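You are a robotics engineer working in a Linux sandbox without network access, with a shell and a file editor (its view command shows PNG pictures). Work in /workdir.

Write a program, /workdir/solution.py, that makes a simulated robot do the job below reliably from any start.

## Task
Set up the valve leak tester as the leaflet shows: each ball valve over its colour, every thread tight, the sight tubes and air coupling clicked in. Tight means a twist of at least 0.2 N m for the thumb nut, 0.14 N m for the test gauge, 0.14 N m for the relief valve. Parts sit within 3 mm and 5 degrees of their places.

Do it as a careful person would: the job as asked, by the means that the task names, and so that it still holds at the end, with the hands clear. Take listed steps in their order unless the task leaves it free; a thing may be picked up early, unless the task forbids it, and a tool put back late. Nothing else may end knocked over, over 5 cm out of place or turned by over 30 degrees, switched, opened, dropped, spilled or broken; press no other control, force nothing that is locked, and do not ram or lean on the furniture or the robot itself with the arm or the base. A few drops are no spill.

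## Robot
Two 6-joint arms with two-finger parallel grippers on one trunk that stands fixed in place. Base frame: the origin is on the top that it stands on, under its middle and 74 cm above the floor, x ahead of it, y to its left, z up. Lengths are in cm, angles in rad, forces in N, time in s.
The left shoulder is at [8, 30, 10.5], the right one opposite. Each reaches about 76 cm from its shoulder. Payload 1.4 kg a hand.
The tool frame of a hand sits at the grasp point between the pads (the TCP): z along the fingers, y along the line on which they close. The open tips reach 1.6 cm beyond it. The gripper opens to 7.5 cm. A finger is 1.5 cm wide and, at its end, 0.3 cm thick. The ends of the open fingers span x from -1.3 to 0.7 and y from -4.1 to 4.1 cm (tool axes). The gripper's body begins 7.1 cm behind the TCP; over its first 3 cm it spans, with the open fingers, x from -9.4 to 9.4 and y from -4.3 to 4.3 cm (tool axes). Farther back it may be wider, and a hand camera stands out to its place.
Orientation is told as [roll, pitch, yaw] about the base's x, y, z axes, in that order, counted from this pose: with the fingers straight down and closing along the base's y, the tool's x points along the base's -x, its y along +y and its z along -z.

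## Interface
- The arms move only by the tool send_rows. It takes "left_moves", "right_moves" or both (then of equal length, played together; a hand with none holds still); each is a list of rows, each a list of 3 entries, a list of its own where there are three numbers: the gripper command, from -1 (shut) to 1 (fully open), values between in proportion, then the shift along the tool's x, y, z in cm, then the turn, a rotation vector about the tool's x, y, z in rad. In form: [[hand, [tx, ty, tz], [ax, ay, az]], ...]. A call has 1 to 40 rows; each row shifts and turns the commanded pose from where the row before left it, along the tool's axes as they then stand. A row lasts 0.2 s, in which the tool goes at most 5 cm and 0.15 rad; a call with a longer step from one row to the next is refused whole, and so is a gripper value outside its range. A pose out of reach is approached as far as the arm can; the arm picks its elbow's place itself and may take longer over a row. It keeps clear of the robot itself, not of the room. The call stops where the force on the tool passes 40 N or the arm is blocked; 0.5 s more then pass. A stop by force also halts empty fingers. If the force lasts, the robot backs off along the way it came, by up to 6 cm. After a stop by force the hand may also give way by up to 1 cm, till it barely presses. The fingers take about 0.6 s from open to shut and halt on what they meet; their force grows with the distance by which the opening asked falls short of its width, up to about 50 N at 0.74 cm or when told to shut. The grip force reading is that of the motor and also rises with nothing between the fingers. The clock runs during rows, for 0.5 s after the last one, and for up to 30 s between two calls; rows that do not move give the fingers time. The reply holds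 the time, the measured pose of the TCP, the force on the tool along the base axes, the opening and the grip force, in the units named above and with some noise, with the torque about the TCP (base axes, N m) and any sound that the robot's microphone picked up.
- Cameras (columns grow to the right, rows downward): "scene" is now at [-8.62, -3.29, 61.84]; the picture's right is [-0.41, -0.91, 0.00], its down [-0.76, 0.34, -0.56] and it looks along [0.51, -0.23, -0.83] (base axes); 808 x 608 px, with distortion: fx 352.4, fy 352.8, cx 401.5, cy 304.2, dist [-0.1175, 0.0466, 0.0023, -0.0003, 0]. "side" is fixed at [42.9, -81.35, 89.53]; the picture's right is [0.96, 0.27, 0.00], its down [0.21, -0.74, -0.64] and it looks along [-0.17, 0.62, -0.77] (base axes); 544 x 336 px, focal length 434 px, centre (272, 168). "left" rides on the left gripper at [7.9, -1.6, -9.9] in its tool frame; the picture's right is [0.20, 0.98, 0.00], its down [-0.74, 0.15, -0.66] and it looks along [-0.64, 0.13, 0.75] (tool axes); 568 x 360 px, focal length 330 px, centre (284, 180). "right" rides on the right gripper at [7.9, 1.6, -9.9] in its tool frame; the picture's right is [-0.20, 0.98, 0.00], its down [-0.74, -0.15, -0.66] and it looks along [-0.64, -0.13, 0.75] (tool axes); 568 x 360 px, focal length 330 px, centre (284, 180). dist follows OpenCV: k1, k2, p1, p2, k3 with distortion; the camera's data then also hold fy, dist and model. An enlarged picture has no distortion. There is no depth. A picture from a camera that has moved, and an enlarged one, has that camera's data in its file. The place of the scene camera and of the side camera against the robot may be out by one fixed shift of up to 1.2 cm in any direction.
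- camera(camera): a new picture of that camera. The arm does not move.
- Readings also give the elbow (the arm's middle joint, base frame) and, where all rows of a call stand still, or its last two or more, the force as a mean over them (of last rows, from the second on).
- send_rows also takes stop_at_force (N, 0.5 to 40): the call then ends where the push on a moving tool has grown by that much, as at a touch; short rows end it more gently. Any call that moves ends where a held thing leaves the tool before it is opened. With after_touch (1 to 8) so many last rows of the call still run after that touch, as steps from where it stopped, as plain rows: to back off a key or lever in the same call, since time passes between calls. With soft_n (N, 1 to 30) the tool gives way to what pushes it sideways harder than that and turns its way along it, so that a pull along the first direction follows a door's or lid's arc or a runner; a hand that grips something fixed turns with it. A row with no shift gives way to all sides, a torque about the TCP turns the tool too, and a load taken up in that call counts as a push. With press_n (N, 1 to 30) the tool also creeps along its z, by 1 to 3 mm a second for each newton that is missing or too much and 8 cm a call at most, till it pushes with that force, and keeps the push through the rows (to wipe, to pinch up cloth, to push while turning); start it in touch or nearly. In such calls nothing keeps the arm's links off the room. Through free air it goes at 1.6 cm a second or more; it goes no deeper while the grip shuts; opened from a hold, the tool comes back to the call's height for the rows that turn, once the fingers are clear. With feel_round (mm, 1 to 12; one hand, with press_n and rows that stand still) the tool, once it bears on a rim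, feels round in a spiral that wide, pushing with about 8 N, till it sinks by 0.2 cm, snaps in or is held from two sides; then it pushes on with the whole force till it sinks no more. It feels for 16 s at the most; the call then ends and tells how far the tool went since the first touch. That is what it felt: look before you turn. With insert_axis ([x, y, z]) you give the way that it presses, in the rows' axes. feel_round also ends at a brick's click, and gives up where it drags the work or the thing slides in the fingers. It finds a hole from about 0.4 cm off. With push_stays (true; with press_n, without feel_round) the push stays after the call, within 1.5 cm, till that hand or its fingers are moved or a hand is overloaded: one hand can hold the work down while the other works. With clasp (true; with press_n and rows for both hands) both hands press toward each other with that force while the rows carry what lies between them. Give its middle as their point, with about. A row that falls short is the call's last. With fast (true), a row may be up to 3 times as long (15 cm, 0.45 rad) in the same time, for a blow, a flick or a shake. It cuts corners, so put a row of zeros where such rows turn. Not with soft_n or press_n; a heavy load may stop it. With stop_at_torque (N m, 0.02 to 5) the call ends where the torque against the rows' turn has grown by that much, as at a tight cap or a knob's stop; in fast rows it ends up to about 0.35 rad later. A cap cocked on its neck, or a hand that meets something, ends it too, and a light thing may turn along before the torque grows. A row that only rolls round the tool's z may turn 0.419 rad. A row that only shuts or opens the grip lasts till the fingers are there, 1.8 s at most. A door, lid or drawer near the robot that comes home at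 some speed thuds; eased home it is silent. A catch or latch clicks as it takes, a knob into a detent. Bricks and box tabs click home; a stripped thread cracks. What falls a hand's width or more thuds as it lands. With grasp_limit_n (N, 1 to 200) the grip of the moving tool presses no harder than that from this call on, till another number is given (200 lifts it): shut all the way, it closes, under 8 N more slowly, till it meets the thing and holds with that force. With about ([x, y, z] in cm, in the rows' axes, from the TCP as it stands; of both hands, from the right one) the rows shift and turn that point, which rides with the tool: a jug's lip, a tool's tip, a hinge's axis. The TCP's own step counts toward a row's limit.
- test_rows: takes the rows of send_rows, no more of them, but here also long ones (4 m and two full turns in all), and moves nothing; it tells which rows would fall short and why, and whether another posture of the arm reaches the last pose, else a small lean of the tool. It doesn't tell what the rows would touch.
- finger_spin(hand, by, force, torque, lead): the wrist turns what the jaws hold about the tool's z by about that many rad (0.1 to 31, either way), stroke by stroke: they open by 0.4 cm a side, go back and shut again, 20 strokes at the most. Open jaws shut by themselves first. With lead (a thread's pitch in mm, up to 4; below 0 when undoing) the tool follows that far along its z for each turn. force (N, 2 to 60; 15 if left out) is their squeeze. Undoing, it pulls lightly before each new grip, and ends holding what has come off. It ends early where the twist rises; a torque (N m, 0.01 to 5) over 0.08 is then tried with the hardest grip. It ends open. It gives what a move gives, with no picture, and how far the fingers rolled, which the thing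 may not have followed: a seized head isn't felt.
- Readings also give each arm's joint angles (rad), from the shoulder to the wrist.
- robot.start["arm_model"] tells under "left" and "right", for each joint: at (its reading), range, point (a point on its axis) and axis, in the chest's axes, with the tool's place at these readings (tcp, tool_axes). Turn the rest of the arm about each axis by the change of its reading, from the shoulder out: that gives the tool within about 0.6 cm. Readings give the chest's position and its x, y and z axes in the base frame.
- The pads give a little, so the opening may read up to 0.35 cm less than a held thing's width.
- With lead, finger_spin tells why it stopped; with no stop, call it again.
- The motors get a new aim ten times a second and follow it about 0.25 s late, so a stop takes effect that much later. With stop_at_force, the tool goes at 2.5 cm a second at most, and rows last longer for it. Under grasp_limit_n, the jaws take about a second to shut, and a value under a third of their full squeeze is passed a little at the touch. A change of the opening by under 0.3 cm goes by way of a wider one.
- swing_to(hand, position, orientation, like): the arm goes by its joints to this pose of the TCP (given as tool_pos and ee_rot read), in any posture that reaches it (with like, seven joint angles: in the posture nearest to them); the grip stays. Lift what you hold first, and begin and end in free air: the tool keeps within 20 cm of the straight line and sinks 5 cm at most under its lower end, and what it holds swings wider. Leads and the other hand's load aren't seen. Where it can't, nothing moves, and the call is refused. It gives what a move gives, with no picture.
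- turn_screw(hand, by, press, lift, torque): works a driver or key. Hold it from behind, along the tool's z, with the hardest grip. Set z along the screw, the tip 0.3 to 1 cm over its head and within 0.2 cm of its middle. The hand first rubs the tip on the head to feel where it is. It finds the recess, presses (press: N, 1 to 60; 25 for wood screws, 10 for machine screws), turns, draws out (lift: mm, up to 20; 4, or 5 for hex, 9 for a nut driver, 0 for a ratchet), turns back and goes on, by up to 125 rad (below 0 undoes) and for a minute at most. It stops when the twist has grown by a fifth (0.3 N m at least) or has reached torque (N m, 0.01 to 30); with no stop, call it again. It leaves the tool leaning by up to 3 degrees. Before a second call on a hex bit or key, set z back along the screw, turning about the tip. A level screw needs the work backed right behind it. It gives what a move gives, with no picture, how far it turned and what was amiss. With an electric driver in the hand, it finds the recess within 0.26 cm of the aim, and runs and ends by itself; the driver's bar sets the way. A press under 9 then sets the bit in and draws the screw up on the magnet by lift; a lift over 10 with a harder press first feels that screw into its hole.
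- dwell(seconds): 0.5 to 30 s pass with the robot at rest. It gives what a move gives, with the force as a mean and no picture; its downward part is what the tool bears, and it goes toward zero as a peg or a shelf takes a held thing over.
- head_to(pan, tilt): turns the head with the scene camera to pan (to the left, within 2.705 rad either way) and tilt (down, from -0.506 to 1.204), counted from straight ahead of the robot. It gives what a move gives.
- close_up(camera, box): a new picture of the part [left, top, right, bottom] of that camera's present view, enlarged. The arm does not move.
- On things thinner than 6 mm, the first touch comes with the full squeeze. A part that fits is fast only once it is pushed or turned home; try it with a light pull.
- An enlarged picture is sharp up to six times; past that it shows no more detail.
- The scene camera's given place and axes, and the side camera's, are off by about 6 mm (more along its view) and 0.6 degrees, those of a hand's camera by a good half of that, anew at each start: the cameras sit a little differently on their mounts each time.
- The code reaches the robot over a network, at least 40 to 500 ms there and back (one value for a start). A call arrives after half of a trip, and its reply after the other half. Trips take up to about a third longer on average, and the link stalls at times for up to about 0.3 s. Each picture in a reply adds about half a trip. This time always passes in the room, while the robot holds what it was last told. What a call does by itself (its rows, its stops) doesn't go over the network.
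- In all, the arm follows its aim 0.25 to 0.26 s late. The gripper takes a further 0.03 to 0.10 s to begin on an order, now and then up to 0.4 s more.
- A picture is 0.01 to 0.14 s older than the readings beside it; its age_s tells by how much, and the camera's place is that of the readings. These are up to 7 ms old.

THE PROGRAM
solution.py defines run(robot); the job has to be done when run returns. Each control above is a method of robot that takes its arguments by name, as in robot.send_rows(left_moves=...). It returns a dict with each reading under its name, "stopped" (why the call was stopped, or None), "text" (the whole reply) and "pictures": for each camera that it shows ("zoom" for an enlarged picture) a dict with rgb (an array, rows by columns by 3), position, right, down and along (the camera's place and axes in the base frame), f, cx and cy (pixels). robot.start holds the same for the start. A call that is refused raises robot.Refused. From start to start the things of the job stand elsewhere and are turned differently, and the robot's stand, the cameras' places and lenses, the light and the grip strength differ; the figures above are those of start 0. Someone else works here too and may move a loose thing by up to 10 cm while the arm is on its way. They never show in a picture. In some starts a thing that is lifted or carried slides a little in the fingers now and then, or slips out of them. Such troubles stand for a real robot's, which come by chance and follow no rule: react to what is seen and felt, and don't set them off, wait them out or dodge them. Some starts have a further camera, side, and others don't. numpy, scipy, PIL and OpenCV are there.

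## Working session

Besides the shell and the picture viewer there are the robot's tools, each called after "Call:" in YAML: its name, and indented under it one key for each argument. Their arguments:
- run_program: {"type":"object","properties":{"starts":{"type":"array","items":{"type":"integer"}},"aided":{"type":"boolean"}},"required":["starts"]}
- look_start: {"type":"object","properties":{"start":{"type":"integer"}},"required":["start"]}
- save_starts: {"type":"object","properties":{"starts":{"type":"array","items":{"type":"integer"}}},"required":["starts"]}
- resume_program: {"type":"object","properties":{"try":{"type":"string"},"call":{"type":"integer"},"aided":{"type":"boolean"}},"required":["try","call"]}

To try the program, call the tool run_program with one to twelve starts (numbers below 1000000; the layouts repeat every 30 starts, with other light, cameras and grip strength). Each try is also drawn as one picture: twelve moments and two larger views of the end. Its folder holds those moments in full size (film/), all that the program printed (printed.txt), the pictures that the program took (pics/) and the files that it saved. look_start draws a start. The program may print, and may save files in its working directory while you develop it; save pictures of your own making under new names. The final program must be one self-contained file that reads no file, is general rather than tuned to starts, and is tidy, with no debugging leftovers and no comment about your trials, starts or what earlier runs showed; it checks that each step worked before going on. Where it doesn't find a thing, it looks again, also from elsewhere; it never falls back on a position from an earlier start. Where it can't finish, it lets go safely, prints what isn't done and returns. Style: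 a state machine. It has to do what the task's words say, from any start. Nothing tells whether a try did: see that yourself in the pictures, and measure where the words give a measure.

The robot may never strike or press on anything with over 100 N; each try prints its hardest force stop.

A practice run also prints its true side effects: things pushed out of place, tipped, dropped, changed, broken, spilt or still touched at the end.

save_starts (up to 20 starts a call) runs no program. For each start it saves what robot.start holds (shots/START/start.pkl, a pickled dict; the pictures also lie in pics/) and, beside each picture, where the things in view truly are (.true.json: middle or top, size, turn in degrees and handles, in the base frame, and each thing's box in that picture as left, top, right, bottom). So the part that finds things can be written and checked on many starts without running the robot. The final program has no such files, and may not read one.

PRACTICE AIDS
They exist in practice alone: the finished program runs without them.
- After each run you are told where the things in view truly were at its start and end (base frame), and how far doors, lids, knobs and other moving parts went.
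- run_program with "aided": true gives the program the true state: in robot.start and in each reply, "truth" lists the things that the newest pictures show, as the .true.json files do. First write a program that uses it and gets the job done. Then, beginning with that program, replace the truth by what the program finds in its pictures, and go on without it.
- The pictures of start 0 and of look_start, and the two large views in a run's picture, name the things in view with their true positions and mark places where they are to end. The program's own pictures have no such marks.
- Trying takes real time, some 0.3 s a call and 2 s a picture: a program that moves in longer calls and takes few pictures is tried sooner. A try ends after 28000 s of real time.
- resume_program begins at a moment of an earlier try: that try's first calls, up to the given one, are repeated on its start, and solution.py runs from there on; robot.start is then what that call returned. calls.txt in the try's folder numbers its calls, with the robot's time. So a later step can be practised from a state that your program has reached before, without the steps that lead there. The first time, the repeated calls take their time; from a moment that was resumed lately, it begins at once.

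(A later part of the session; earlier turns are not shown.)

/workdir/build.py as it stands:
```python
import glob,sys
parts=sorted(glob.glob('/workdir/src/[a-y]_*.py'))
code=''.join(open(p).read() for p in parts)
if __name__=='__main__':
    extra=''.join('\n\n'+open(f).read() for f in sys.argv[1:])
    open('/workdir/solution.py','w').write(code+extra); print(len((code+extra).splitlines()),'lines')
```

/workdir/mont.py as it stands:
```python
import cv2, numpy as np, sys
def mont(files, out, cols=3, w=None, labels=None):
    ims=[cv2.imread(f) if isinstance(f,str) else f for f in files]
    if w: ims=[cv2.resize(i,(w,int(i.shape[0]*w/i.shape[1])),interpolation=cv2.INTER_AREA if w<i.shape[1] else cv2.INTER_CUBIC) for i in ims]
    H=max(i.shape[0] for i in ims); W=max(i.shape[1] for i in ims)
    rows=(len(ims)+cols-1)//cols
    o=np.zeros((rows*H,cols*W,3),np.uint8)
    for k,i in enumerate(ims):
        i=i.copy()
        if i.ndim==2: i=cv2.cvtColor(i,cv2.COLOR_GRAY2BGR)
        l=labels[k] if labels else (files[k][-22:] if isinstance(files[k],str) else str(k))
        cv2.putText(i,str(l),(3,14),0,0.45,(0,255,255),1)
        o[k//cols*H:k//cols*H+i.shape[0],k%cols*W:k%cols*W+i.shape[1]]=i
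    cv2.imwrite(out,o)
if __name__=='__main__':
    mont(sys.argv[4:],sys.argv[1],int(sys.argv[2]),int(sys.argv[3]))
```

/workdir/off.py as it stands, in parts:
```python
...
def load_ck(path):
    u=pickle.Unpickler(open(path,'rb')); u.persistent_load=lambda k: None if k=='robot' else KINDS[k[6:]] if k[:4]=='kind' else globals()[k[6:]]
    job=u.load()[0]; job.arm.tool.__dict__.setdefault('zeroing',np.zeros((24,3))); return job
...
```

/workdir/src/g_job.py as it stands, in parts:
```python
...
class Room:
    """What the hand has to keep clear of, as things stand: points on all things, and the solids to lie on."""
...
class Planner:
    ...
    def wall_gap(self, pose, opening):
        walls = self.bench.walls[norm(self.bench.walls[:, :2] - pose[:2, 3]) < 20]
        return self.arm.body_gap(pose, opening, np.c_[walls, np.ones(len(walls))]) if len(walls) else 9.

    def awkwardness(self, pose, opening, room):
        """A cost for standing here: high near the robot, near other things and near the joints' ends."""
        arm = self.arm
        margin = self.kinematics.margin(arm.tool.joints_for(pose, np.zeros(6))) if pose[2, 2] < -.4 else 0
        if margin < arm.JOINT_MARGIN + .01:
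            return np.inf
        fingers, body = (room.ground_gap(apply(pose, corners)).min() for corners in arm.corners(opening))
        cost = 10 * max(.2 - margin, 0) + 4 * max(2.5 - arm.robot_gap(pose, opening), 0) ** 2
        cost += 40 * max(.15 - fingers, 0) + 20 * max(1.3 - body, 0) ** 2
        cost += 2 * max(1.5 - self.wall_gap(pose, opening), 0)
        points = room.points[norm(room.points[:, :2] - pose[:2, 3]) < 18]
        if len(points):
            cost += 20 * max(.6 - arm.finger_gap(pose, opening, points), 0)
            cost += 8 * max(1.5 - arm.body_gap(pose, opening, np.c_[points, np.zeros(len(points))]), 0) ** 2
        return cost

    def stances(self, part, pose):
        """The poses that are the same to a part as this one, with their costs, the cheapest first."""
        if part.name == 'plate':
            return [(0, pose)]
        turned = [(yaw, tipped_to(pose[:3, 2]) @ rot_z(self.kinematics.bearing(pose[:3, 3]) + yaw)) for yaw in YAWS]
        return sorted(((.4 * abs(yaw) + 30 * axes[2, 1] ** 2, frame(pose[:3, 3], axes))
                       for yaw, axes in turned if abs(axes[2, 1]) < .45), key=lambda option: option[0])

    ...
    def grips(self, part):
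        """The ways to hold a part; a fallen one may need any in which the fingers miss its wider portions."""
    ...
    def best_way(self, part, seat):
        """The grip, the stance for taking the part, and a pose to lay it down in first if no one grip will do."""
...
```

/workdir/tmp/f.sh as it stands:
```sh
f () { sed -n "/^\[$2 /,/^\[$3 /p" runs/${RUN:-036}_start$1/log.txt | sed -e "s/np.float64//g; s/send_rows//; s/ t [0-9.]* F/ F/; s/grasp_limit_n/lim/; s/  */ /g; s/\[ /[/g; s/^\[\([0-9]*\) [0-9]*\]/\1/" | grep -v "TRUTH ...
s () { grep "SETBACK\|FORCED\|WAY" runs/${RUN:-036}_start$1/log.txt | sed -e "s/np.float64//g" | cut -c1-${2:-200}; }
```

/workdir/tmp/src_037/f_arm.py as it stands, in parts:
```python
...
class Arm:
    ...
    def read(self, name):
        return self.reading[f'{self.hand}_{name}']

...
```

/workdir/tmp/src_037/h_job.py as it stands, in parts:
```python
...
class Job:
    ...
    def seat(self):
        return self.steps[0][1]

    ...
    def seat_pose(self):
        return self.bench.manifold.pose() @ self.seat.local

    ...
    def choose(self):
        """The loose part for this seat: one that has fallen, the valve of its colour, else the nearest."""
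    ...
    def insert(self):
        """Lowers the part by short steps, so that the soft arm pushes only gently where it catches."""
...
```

```bash
cd /workdir && sed -n 178,205p src/g_job.py; cat off.py; ls runs/038_start129 | head -80; grep -n "body_gap" -A14 src/f_arm.py | head -60
```

```text
        cells = cells[(cells[:, :2].round() % 2 == 0).all(1)]
        before = cells[:, None] - np.arange(1, 9)[:, None] * self.manifold.pose()[:3, 1] - self.cells[0]
        rows, columns, _ = np.moveaxis(before.round().astype(int).clip(0, 130), 2, 0)
        tops = 7 + 1.5 * grid[rows, columns].cumprod(1).sum(1)
        self.walls = np.vstack([cells[tops >= height] + height * UP for height in (3, 7, 10, 13, 16, 19)])

    def clearings(self, count=3):
        """Places within easy reach where the mat is bare all round."""
        kinematics, points = self.arm.kinematics, Room(self).points[::5]
        space = cv2.distanceTransform(self.cover()[0].reshape(131, 131).astype(np.uint8), cv2.DIST_L2, 5).ravel()
        distance = norm((self.cells - kinematics.base)[:, :2])
        near = (space > 3) & (np.abs(distance - 30) < 10) & (norm(self.cells - self.middle) < 36)
        cells, places = self.cells[near], []
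        space = np.minimum(space[near] + 2, norm(cells[:, None, :2] - points[:, :2]).min(1)).clip(None, 13)
        while len(places) < count and space.max(initial=0) > 5:
            places.append(cells[(space - .03 * norm(cells - self.manifold.place())).argmax()])
            space = np.minimum(space, norm(cells - places[-1]) / 1.5)
        return places

    def fit(self, view, thing, least=.6, anew=False):
        """Fits a thing and what sits on it, and notes the colours that show."""
        match = self.world.fit(view, thing.family(), least, anew=anew)
        if match and thing is self.manifold:
            self.read_strip(view)
        for valve in thing.family() if match else ():
            if valve.name == 'valve':
                pixels = self.world.sights(view, [valve])[0].spot_pixels()[0]
                valve.votes += [view.colour_at(pixels, colour).sum() / 16 for colour in VALVE_COLOURS]
# offline helpers: import build code + dev, load checkpoints and pictures
import build, json, cv2, numpy as np, pickle, os, sys, glob
os.chdir('/workdir/tmp')
exec(build.code); exec(open('/workdir/dev.py').read())
def pic(path):
    d=json.load(open(path[:-4]+'.json')); d['rgb']=cv2.imread(path)[:,:,::-1].copy(); return d
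def load_fail(path):
    u=pickle.Unpickler(open(path,'rb')); u.persistent_load=lambda k: None if k=='robot' else KINDS[k[6:]] if k[:4]=='kind' else globals()[k[6:]]
    job,picture,eye,mat,things=u.load(); return job,View(picture,mat,eye),things
def sd_rel(job,node,eye):
    o=[]
    for d in np.eye(3):
        s=np.zeros((1,len(job.world.step))); p=node.place()[None]; node.add_slopes(s,p,d[None]); eye.add_slopes(s,p,-d[None]); o.append(np.sqrt(s@job.world.covariance@s.T)[0,0])
    return np.array(o)
def load_ck(path):
    u=pickle.Unpickler(open(path,'rb')); u.persistent_load=lambda k: None if k=='robot' else KINDS[k[6:]] if k[:4]=='kind' else globals()[k[6:]]
    job=u.load()[0]; job.arm.tool.__dict__.setdefault('zeroing',np.zeros((24,3))); return job
import io
def loads_job(b):
    u=pickle.Unpickler(io.BytesIO(b)); u.persistent_load=lambda k: None if k=='robot' else KINDS[k[6:]] if k[:4]=='kind' else globals()[k[6:]]
    return u.load()
calls.txt
ck_138_place.pkl
ck_166_place.pkl
ck_26_place.pkl
ck_390_place.pkl
ck_473_place.pkl
ck_483_recover.pkl
ck_558_place.pkl
film
film.png
lag.txt
log.txt
pics
printed.txt
solution.py
v002.jpg
v003.jpg
v004.jpg
v005.jpg
v006.jpg
v007.jpg
v008.jpg
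v009.jpg
v010.jpg
v012.jpg
v013.jpg
v016.jpg
v017.jpg
v018.jpg
v019.jpg
v020.jpg
v021.jpg
v022.jpg
v023.jpg
v024.jpg
v025.jpg
v026.jpg
v027.jpg
v028.jpg
v029.jpg
v030.jpg
v031.jpg
v032.jpg
v033.jpg
v034.jpg
v035.jpg
v036.jpg
v037.jpg
v038.jpg
v039.jpg
v040.jpg
v041.jpg
v042.jpg
v043.jpg
v044.jpg
v045.jpg
v046.jpg
v047.jpg
v048.jpg
v049.jpg
v050.jpg
v051.jpg
v052.jpg
v053.jpg
v054.jpg
v055.jpg
v056.jpg
v057.jpg
v058.jpg
v059.jpg
v060.jpg
v061.jpg
v062.jpg
v063.jpg
v064.jpg
v065.jpg
v066.jpg
v067.jpg
v068.jpg
v069.jpg
111:    def body_gap(self, pose, opening, balls):
112-        """The least distance of the gripper's body and camera from these balls."""
113-        points, half = apply(inverse(pose), balls[:, :3]), 3.2 + .83 * opening
114-        body = box_distance(points, (-8.7, -half, -12), (.1, half, -5.7))
115-        camera = norm(points - [7.7, -1.9 * self.kinematics.side, -12]) - 1.3
116-        return (np.minimum(body, camera) - balls[:, 3]).min()
117-
118-    def robot_gap(self, pose, opening):
119-        base, shoulder, elbow = self.kinematics.chain(self.kinematics.solve(pose))[1][:3]
120-        own = np.vstack([np.linspace(base * [1, 1, 0], base + 3.7 * UP, 6), np.linspace(shoulder, elbow, 10)])
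121:        return self.body_gap(pose, opening, np.vstack([np.c_[own, np.full(len(own), 5.15)], POST]))
122-
123-    def finger_gap(self, pose, opening, points):
124-        points = apply(inverse(pose), points)
125-        return min(((points - [0, side * opening / 2, 0]) @ planes[:, :3].T + planes[:, 3]).max(1).min()
126-                   for side, finger in self.fingers.items() for planes in finger.shape.blocks)
127-
128-    def usual_lag(self, joints):
129-        return np.array([6, 4 + 1.6 * abs(self.kinematics.weight_torques(joints)[1]), 14, 9, 6, 9]) / 1000
130-
131-    def row(self, shift=(0, 0, 0), turn=(0, 0, 0)):
132-        return [float(2 * self.width / FULL_OPENING - 1), [float(x) for x in shift], [float(x) for x in turn]]
133-
134-    def plan(self, poses, speed=1.):
135-        """Queues the rows of one leg through these poses, starting and ending softly."""
```

```bash
cd /workdir && cat > tmp/wall1.py <<'EOF'
import sys; sys.path.insert(0,'/workdir')
exec(open('/workdir/off.py').read())
job=load_ck('/workdir/runs/038_start129/ck_473_place.pkl')
part=job.seat.part=job.choose()
pl=job.planner
grip,stance,rest=pl.best_way(part,job.seat_pose())
pose=stance@grip.pose
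print(part.name,pose.round(2),pl.wall_gap(pose,grip.opening))
room=Room(job.bench,part)
for g in pl.grips(part)[:5]:
  print('grip',g.cost)
  for c,s in pl.stances(part,part.pose())[:24]:
    p=s@g.pose
    print(round(c,2),round(pl.awkwardness(p,g.opening,room),2),round(pl.wall_gap(p,g.opening),2),end=' | ')
  print()
job2=load_ck('/workdir/runs/038_start129/ck_483_recover.pkl')
print(job2.arm.pose().round(2), job2.planner.wall_gap(job2.arm.pose(),grip.opening))
import matplotlib
EOF
python3 tmp/wall1.py 2>&1 | tail -30; export RUN=038; . tmp/f.sh; f 129 470 495 200 | head -50
```

```text
relief valve [[-0.89  0.45 -0.   44.49]
 [ 0.45  0.89 -0.01 10.44]
 [ 0.   -0.01 -1.    4.85]
 [ 0.    0.    0.    1.  ]] 1.6284962505811875
grip 0.0
0.0 0 1.63 | 0.07 1.22 0.89 | 0.07 0.96 1.02 | 0.14 1.24 0.88 | 0.14 2.75 0.12 | 0.21 0.34 1.33 | 0.21 2.04 0.48 | 0.28 2.1 0.45 | 0.28 0.95 1.02 | 0.35 3.26 -0.13 | 0.35 0 1.98 | 0.42 0.99 1.0 | 0.42 0 3.24 | 0.49 0 2.11 | 0.49 0 3.62 | 0.56 0.44 1.28 | 0.56 0 3.71 | 0.63 0 3.89 | 0.63 1.78 0.61 | 0.7 0 4.4 | 0.7 0 1.63 | 0.77 0 4.9 | 0.77 0 2.79 | 0.84 inf 5.67 | 
grip 0.8999999999999999
0.0 0 2.67 | 0.07 0 1.99 | 0.07 0 2.58 | 0.14 0 2.44 | 0.14 0 1.8 | 0.21 0 2.86 | 0.21 0.11 1.44 | 0.28 0 2.01 | 0.28 0 1.94 | 0.35 0 1.51 | 0.35 0 2.77 | 0.42 0 1.67 | 0.42 0 3.69 | 0.49 0 2.56 | 0.49 0 3.9 | 0.56 0 2.8 | 0.56 0 3.79 | 0.63 0 3.63 | 0.63 0 2.03 | 0.7 0 3.85 | 0.7 0 2.3 | 0.77 0.44 4.35 | 0.77 0.07 3.26 | 0.84 inf 4.41 | 
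grip 0.8999999999999999
0.0 inf 0.5 | 0.07 inf 0.75 | 0.07 inf -0.12 | 0.14 inf -0.26 | 0.14 inf -1.06 | 0.21 3.61 0.19 | 0.21 5.21 -0.53 | 0.28 4.39 -0.45 | 0.28 2.76 0.46 | 0.35 4.13 -0.56 | 0.35 0.13 1.5 | 0.42 1.12 0.94 | 0.42 0 2.21 | 0.49 1.04 0.98 | 0.49 0 3.48 | 0.56 2.71 0.14 | 0.56 0 3.82 | 0.63 0 4.33 | 0.63 2.74 0.13 | 0.7 0 4.81 | 0.7 0.68 1.16 | 0.77 0 5.57 | 0.77 0 1.72 | 0.84 0.95 6.44 | 
grip 1.7999999999999998
0.0 0 3.53 | 0.07 0 3.48 | 0.07 0 4.12 | 0.14 0 4.14 | 0.14 0 3.5 | 0.21 0 4.53 | 0.21 0 2.9 | 0.28 0 3.69 | 0.28 0 3.04 | 0.35 0 3.2 | 0.35 0 3.53 | 0.42 0 2.86 | 0.42 0 3.94 | 0.49 0 3.23 | 0.49 0 4.15 | 0.56 0 3.71 | 0.56 0 3.91 | 0.63 0 3.47 | 0.63 0 3.65 | 0.7 0 3.33 | 0.7 0 3.42 | 0.77 1.2 3.57 | 0.77 0.82 3.49 | 0.84 inf 2.63 | 
grip 1.7999999999999998
0.0 inf -0.8 | 0.07 inf -0.53 | 0.07 inf -1.4 | 0.14 inf -0.97 | 0.14 inf -1.2 | 0.21 inf -1.09 | 0.21 inf -0.7 | 0.28 inf -1.71 | 0.28 inf -0.1 | 0.35 inf -0.56 | 0.35 inf -0.02 | 0.42 4.32 -0.25 | 0.42 1.29 1.46 | 0.49 3.67 -0.34 | 0.49 0.11 3.05 | 0.56 5.29 -1.15 | 0.56 0 3.94 | 0.63 0 4.49 | 0.63 4.04 -0.52 | 0.7 0 5.26 | 0.7 3.16 -0.08 | 0.77 0 6.13 | 0.77 1.61 0.7 | 0.84 0.41 7.09 | 
[[-0.89  0.46  0.05 44.89]
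 [ 0.46  0.89 -0.04 10.12]
 [-0.06 -0.02 -1.    7.15]
 [ 0.    0.    0.    1.  ]] 3.1307719701345045
Traceback (most recent call last):
  File "/workdir/tmp/wall1.py", line 18, in <module>
    import matplotlib
ModuleNotFoundError: No module named 'matplotlib'
470 4 F [-3.5, 1.6, -0.1] M [-0.56, -0.28, 0.47] o 4.080 51.800
470 miss [-0.15 -0.1 -0.13] deg [-0.2 0.2 2.8] lag [-14 13 -15 5 10 -50] at [31.9 41.7 5.7]
471 1 F [-2.5, -1.3, -0.5] M [-0.05, -0.03, 0.04] o 5.580 0.100
472 5 F [0.2, 0.4, -1.7] M [0.01, -0.04, 0.06] o 5.580 0.000
472 miss [-0.12 -0.03 -0.16] deg [0. 0.3 -0.6] lag [2 -9 -15 6 5 -10] at [31.9 41.5 8.3]
473 fit 116 manifold 11 0.830 rate [0.83 0.88 288. ] moved [-0. 0.07 -0.03] 0.2s
473 SEATED 0.000 [-7.783 6.419 0.09 ] 0.009
473 STATE place relief valve
474 3 F [-0.6, -1.1, -1.8] M [0.0, -0.05, 0.03] o 5.580 0.100
474 miss [-0.09 0.11 -0.02] deg [0. -0. 0.4] lag [2 -7 -14 7 8 -10] at [31.8 41.6 8.8]
475 1 F [-0.4, 0.6, -1.6] M [-0.04, -0.07, -0.01] o 3.980 0.100
476 17 F [6.3, -1.8, 4.2] M [-0.03, -0.15, -0.04] o 3.980 0.400
476 miss [0.11 -0.51 0.5 ] deg [-0.6 -0.6 0.1] lag [0 -16 36 -19 -5 -4] at [44.6 9.9 7.9]
477 fit 117 fitting tray 3 0.820 rate [0.82 1. 184. ] moved [-0.1 0.1 0.01] 0.1s
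477 STATE pick_up relief valve
478 swing_to F [0.9, -0.6, -0.8] M [0.0, -0.02, 0.04] o 3.980 0.000
479 6 F [2.9, -3.5, 3.2] M [0.07, -0.16, -0.03] o 3.970 0.200
479 miss [0.33 -0.26 0.69] deg [-0.7 -1.5 -0.3] lag [10 1 16 -1 7 -6] at [44.7 10.3 7.8]
480 8 F [0.6, -1.4, 9.9] M [0.0, -0.73, -0.04] o 3.970 0.000
480 miss [0.46 -0.47 2.47] deg [-1.8 -2.9 -0.1] lag [10 35 39 -24 -7 5] at [44.8 10.1 7.3]
481 fit 118 fitting tray 3 0.820 rate [0.82 0.97 185. ] moved [0.03 0.11 -0.17] 0.1s
482 swing_to F [3.2, -3.1, 6.1] M [0.0, -0.45, -0.05] o 3.970 0.000
483 9 F [-7.7, 2.0, 8.0] M [-0.09, -0.85, -0.06] o 3.970 0.100
483 miss [0.5 -0.55 2.43] deg [-1.9 -3.2 -0.2] lag [12 68 28 -12 -7 -9] at [44.9 10.1 7.1]
483 SETBACK Setback('something is in the way') ['pick_up:2008', 'settle:1168']
483 STATE recover relief valve
484 dwell {'seconds': 1} F [-7.3, 2.5, 7.9] M [-0.02, -0.78, -0.02] o 3.970 0.200
485 swing_to F [-6.7, 2.6, 1.8] M [-0.02, -0.24, 0.01] o 3.980 0.000
486 6 F [-6.1, 2.8, -1.0] M [0.0, -0.04, 0.01] o 3.980 0.000
486 miss [0.08 0.05 -0.25] deg [0. 0.4 0.1] lag [4 7 -4 3 -7 -8] at [45. 10.2 9.9]
486 STATE place relief valve
487 13 F [4.6, -2.1, 1.1] M [-0.04, 0.06, 0.05] o 3.980 0.100
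487 miss [-0.03 -0.05 -0.16] deg [0.2 0. -0. ] lag [-4 -15 6 -4 5 -11] at [44.5 10.6 7.1]
488 fit 119 fitting tray 3 0.810 rate [0.81 1. 139. ] moved [-0.09 -0.06 0.09] 0.1s
488 STATE pick_up relief valve
489 7 F [1.3, -0.2, 1.9] M [0.0, 0.0, 0.03] o 3.980 0.100
489 miss [-0. 0.06 -0.09] deg [-0.3 0.4 0. ] lag [3 10 10 -8 -2 -4] at [44.4 10.6 4.7]
490 fit 120 fitting tray 3 0.790 rate [0.79 1. 142. ] moved [0.07 0.17 -0.04] 0.1s
491 1 {'lim': 30.0} F [-1.5, 0.1, 1.2] M [0.04, -0.02, 0.03] o 2.490 30.300
492 6 F [-1.1, 0.9, -2.9] M [0.0, -0.03, 0.03] o 2.490 30.800
492 miss [0.01 0.07 -0.11] deg [-0. 0.1 0.1] lag [1 -13 -13 9 -3 -4] at [44.4 10.7 6.4]
493 fit 121 relief valve 1 0.780 rate [0.73 1. 79. ] moved [0. 0. 0.] 0.1s
493 fit 121 relief valve 1 0.790 rate [0.73 1. 79. ] moved [0. 0. 0.] 0.2s
493 fit 121 relief valve 1 0.780 rate [0.78 1. 83. ] moved [0.01 0.01 -0.06] 0.1s
493 fit 121 manifold 11 0.000 rate [0. 1. 0.] moved [0. 0. 0.] 0.0s
493 STATE carry relief valve
494 22 F [-0.6, -0.1, 0.7] M [-0.01, 0.03, -0.03] o 2.490 30.300
494 miss [0.02 0.19 -0.08] deg [0.5 -0.1 0.2] lag [5 9 5 -1 0 4] at [32.1 33.2 8.1]
495 fit 122 relief valve 1 0.790 rate [0.78 1. 83. ] moved [0. 0. 0.] 0.0s
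```

```bash
cd /workdir && ls runs/038_start129/pics | sed -n 1,400p | awk 'NR>215 && NR<260' | tr '\n' ' '; ls runs/038_start129/film; ls runs/037_start129/film; python3 mont.py tmp/m.png 2 800 runs/038_start129/v002.jpg runs/038_start129/v117.jpg runs/038_start129/v118.jpg runs/038_start129/v120.jpg
```

```text
456_left.png 458_left.json 458_left.png 463_left.json 463_left.png 466_left.json 466_left.png 468_left.json 468_left.png 473_left.json 473_left.png 478_left.json 478_left.png 484_left.json 484_left.png 489_left.json 489_left.png 491_left.json 491_left.png 528_left.json 528_left.png 533_left.json 533_left.png 537_left.json 537_left.png 544_left.json 544_left.png 546_left.json 546_left.png 549_left.json 549_left.png 551_left.json 551_left.png 553_left.json 553_left.png 558_left.json 558_left.png 560_left.json 560_left.png 562_left.json 562_left.png 568_left.json 568_left.png 573_left.json 00_0s.png
01_37s.png
02_78s.png
03_130s.png
04_212s.png
05_335s.png
06_527s.png
07_657s.png
08_812s.png
09_1008s.png
10_1242s.png
11_1394s.png
00_0s.png
01_40s.png
02_81s.png
03_124s.png
04_199s.png
05_309s.png
06_494s.png
07_653s.png
08_806s.png
09_945s.png
10_1170s.png
11_1358s.png
```

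View /workdir/tmp/m.png

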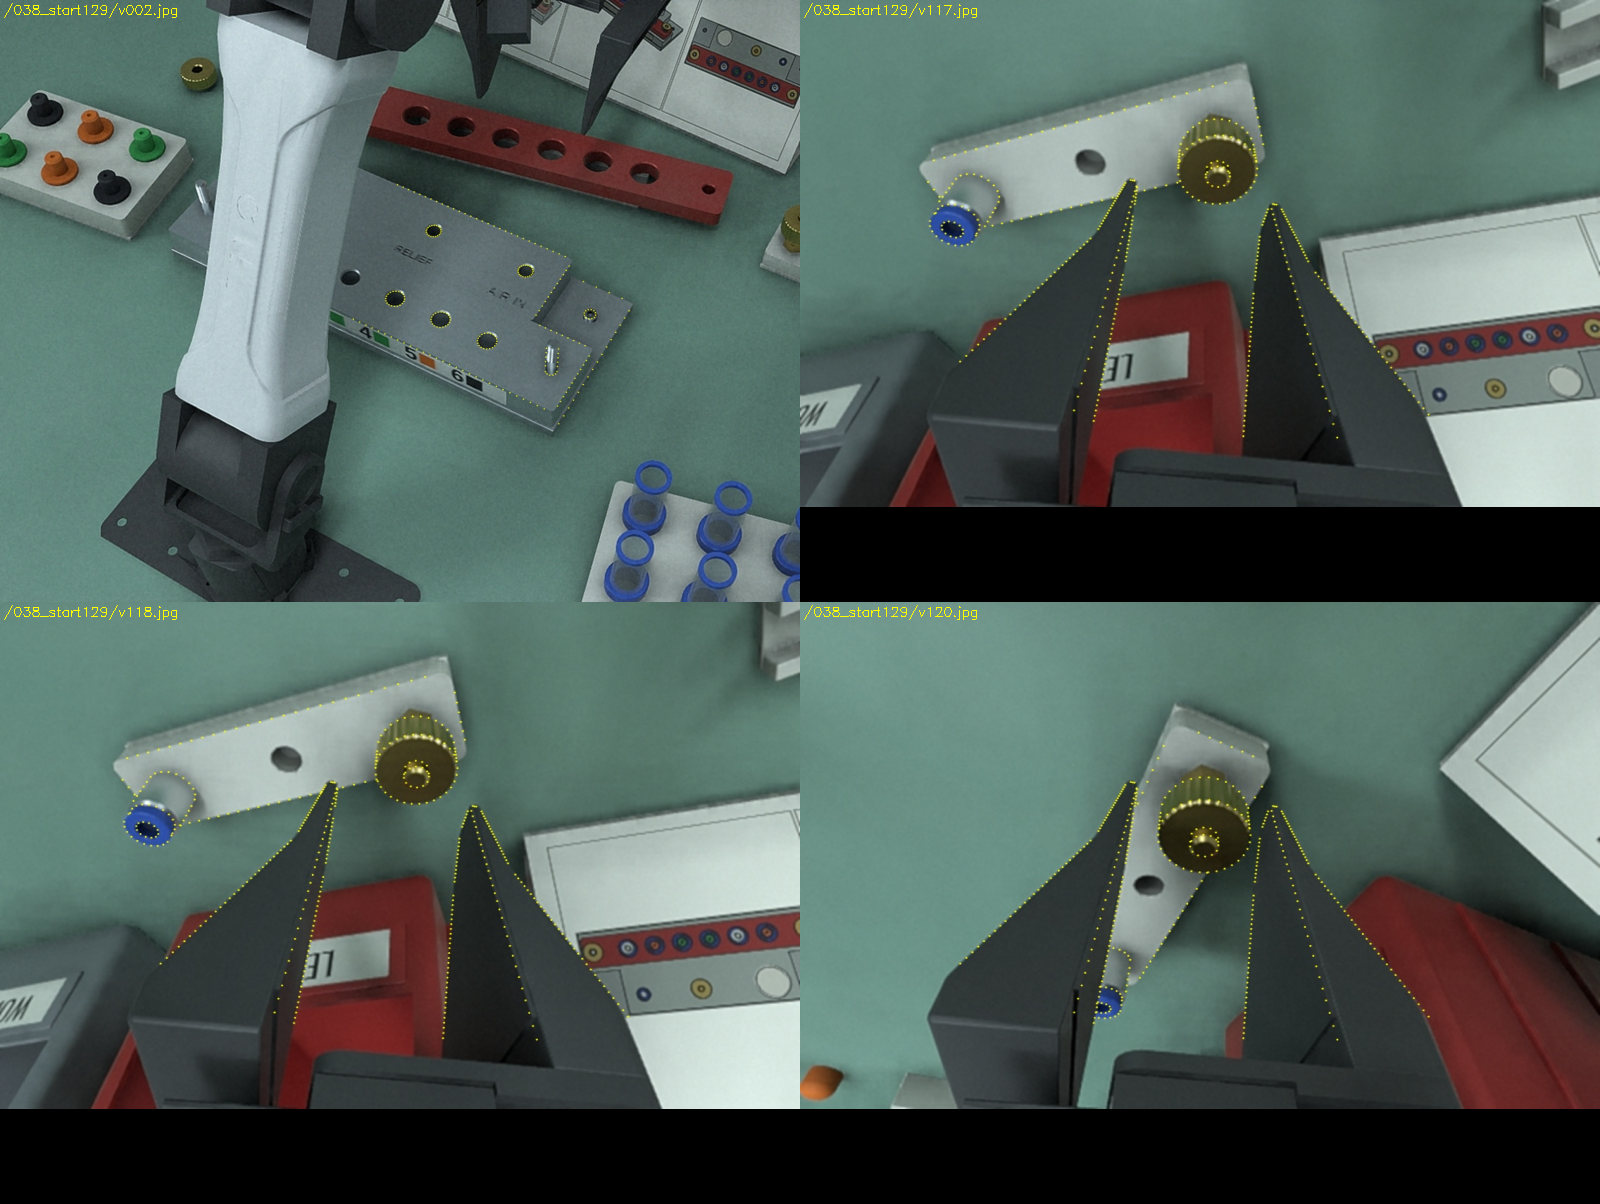

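```bash
cd /workdir && cp -r src tmp/src_038 && python3 - <<'EOF'
p='src/g_job.py'; s=open(p).read()
old="""        cost += 2 * max(1.5 - self.wall_gap(pose, opening), 0)
"""
new="""        wall = self.wall_gap(pose, opening)
        cost += 2 * max(1.5 - wall, 0) + .3 * max(4.5 - wall, 0)
"""
assert old in s
open(p,'w').write(s.replace(old,new))
EOF
sed -i '/import matplotlib/d' tmp/wall1.py; python3 tmp/wall1.py | head -5; cat par.sh; head -30 mock.py
```

```text
relief valve [[ 0.6   0.8  -0.   44.49]
 [ 0.8  -0.6  -0.01 10.44]
 [-0.01 -0.   -1.    4.85]
 [ 0.    0.    0.    1.  ]] 4.402472359991365
grip 0.0
#!/bin/bash
# par.sh script args... : runs the script once per arg, two at a time
s=$1; shift; printf '%s\n' "$@" | OMP_NUM_THREADS=1 OPENBLAS_NUM_THREADS=1 xargs -P2 -I{} sh -c "python3 $s {} > tmp/o{}.txt 2>&1"
import build, sys, time, pickle, os, json
exec(build.code); import truth
np.set_printoptions(suppress=True,linewidth=220,precision=2)
class Refused(Exception): pass
class Mock:
    Refused=Refused
    def __init__(s,n): s.start=truth.start(n); s.start.setdefault('text',''); s.job=None; s.calls=0; s.rows=0; s.pics=0; s.lim=0; s.worst={}; s.tag=''
    def bind(s,job):
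        s.job=job; a=job.arm; s.k=a.kinematics; s.q=a.joints.copy(); s.cmd=s.k.forward(s.q); s.open=7.5
    def reply(s):
        a=s.job.arm; h=a.hand; q=s.q.copy(); k=s.k
        q=np.array(a.joints) if s.follow else q
        s.q=q.copy(); r=q.copy(); r[0]*=-k.side; r[4]=k.side*(r[4]-PI/2)+PI/2; r[5]*=k.side
        s.calls+=1
        return {'stopped':None,'text':'heard: snap','clock':0,f'{h}_joint angles':[r[0],r[1],0,r[2],r[3],r[4],r[5]],f'{h}_opening':s.open,f'{h}_moment':[0,0,1. if s.lim==200 and s.open>0 and a.width==0 else 0]}
    follow=True
    def send_rows(s,grasp_limit_n=None,**m):
        rows=list(m.values())[0]; s.rows+=len(rows); assert len(rows)<=40
        s.lim=grasp_limit_n or s.lim
        for g,t,r in rows: assert norm(np.array(t))<=5 and norm(np.array(r))<=.15
        w=(rows[-1][0]+1)/2*7.5; s.open=w if w>0 else s.job.grip.width-.05
        return s.reply()
    def swing_to(s,**k): return s.reply()
    def dwell(s,**k): return s.reply()
def place_truth(b,n):
    T=truth.things(n); get=lambda name:[t for t in T if t['name']==name]
    p=truth.start(n)['pictures']['scene']; v=b.view_of('scene',p)
    pl=get('clamp plate'); m=search(v,b.manifold,(30,0),55,.4,72)[0][1]
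    if pl and (np.array(pl[0]['centre'])-m[:3,3])@m[:3,1]<0: m=m@frame(axes=rot_z(PI))
    b.manifold.put(None,m,FIXED)
```

```bash
cd /workdir && python3 build.py && cp solution.py tmp/final_b.py && cp -r src tmp/src_039 && python3 -m py_compile solution.py && grep -n "open(\|pickle\|import \|print(" solution.py; awk 'length>120' solution.py | wc -l
```

```text
2311 lines
7:from dataclasses import dataclass
8:from itertools import product
10:import cv2
11:import numpy as np
12:from scipy.optimize import linear_sum_assignment
13:from scipy.spatial import ConvexHull
14:from scipy.spatial.transform import Rotation
1776:                print(f'Setback: {trouble}.')
1780:            print('Not done:', state.__name__.replace('_', ' '), seat.label if seat else '')
1782:            print('The leak tester is set up.')
2274:                print(f'Setback: {trouble}.')
0
```

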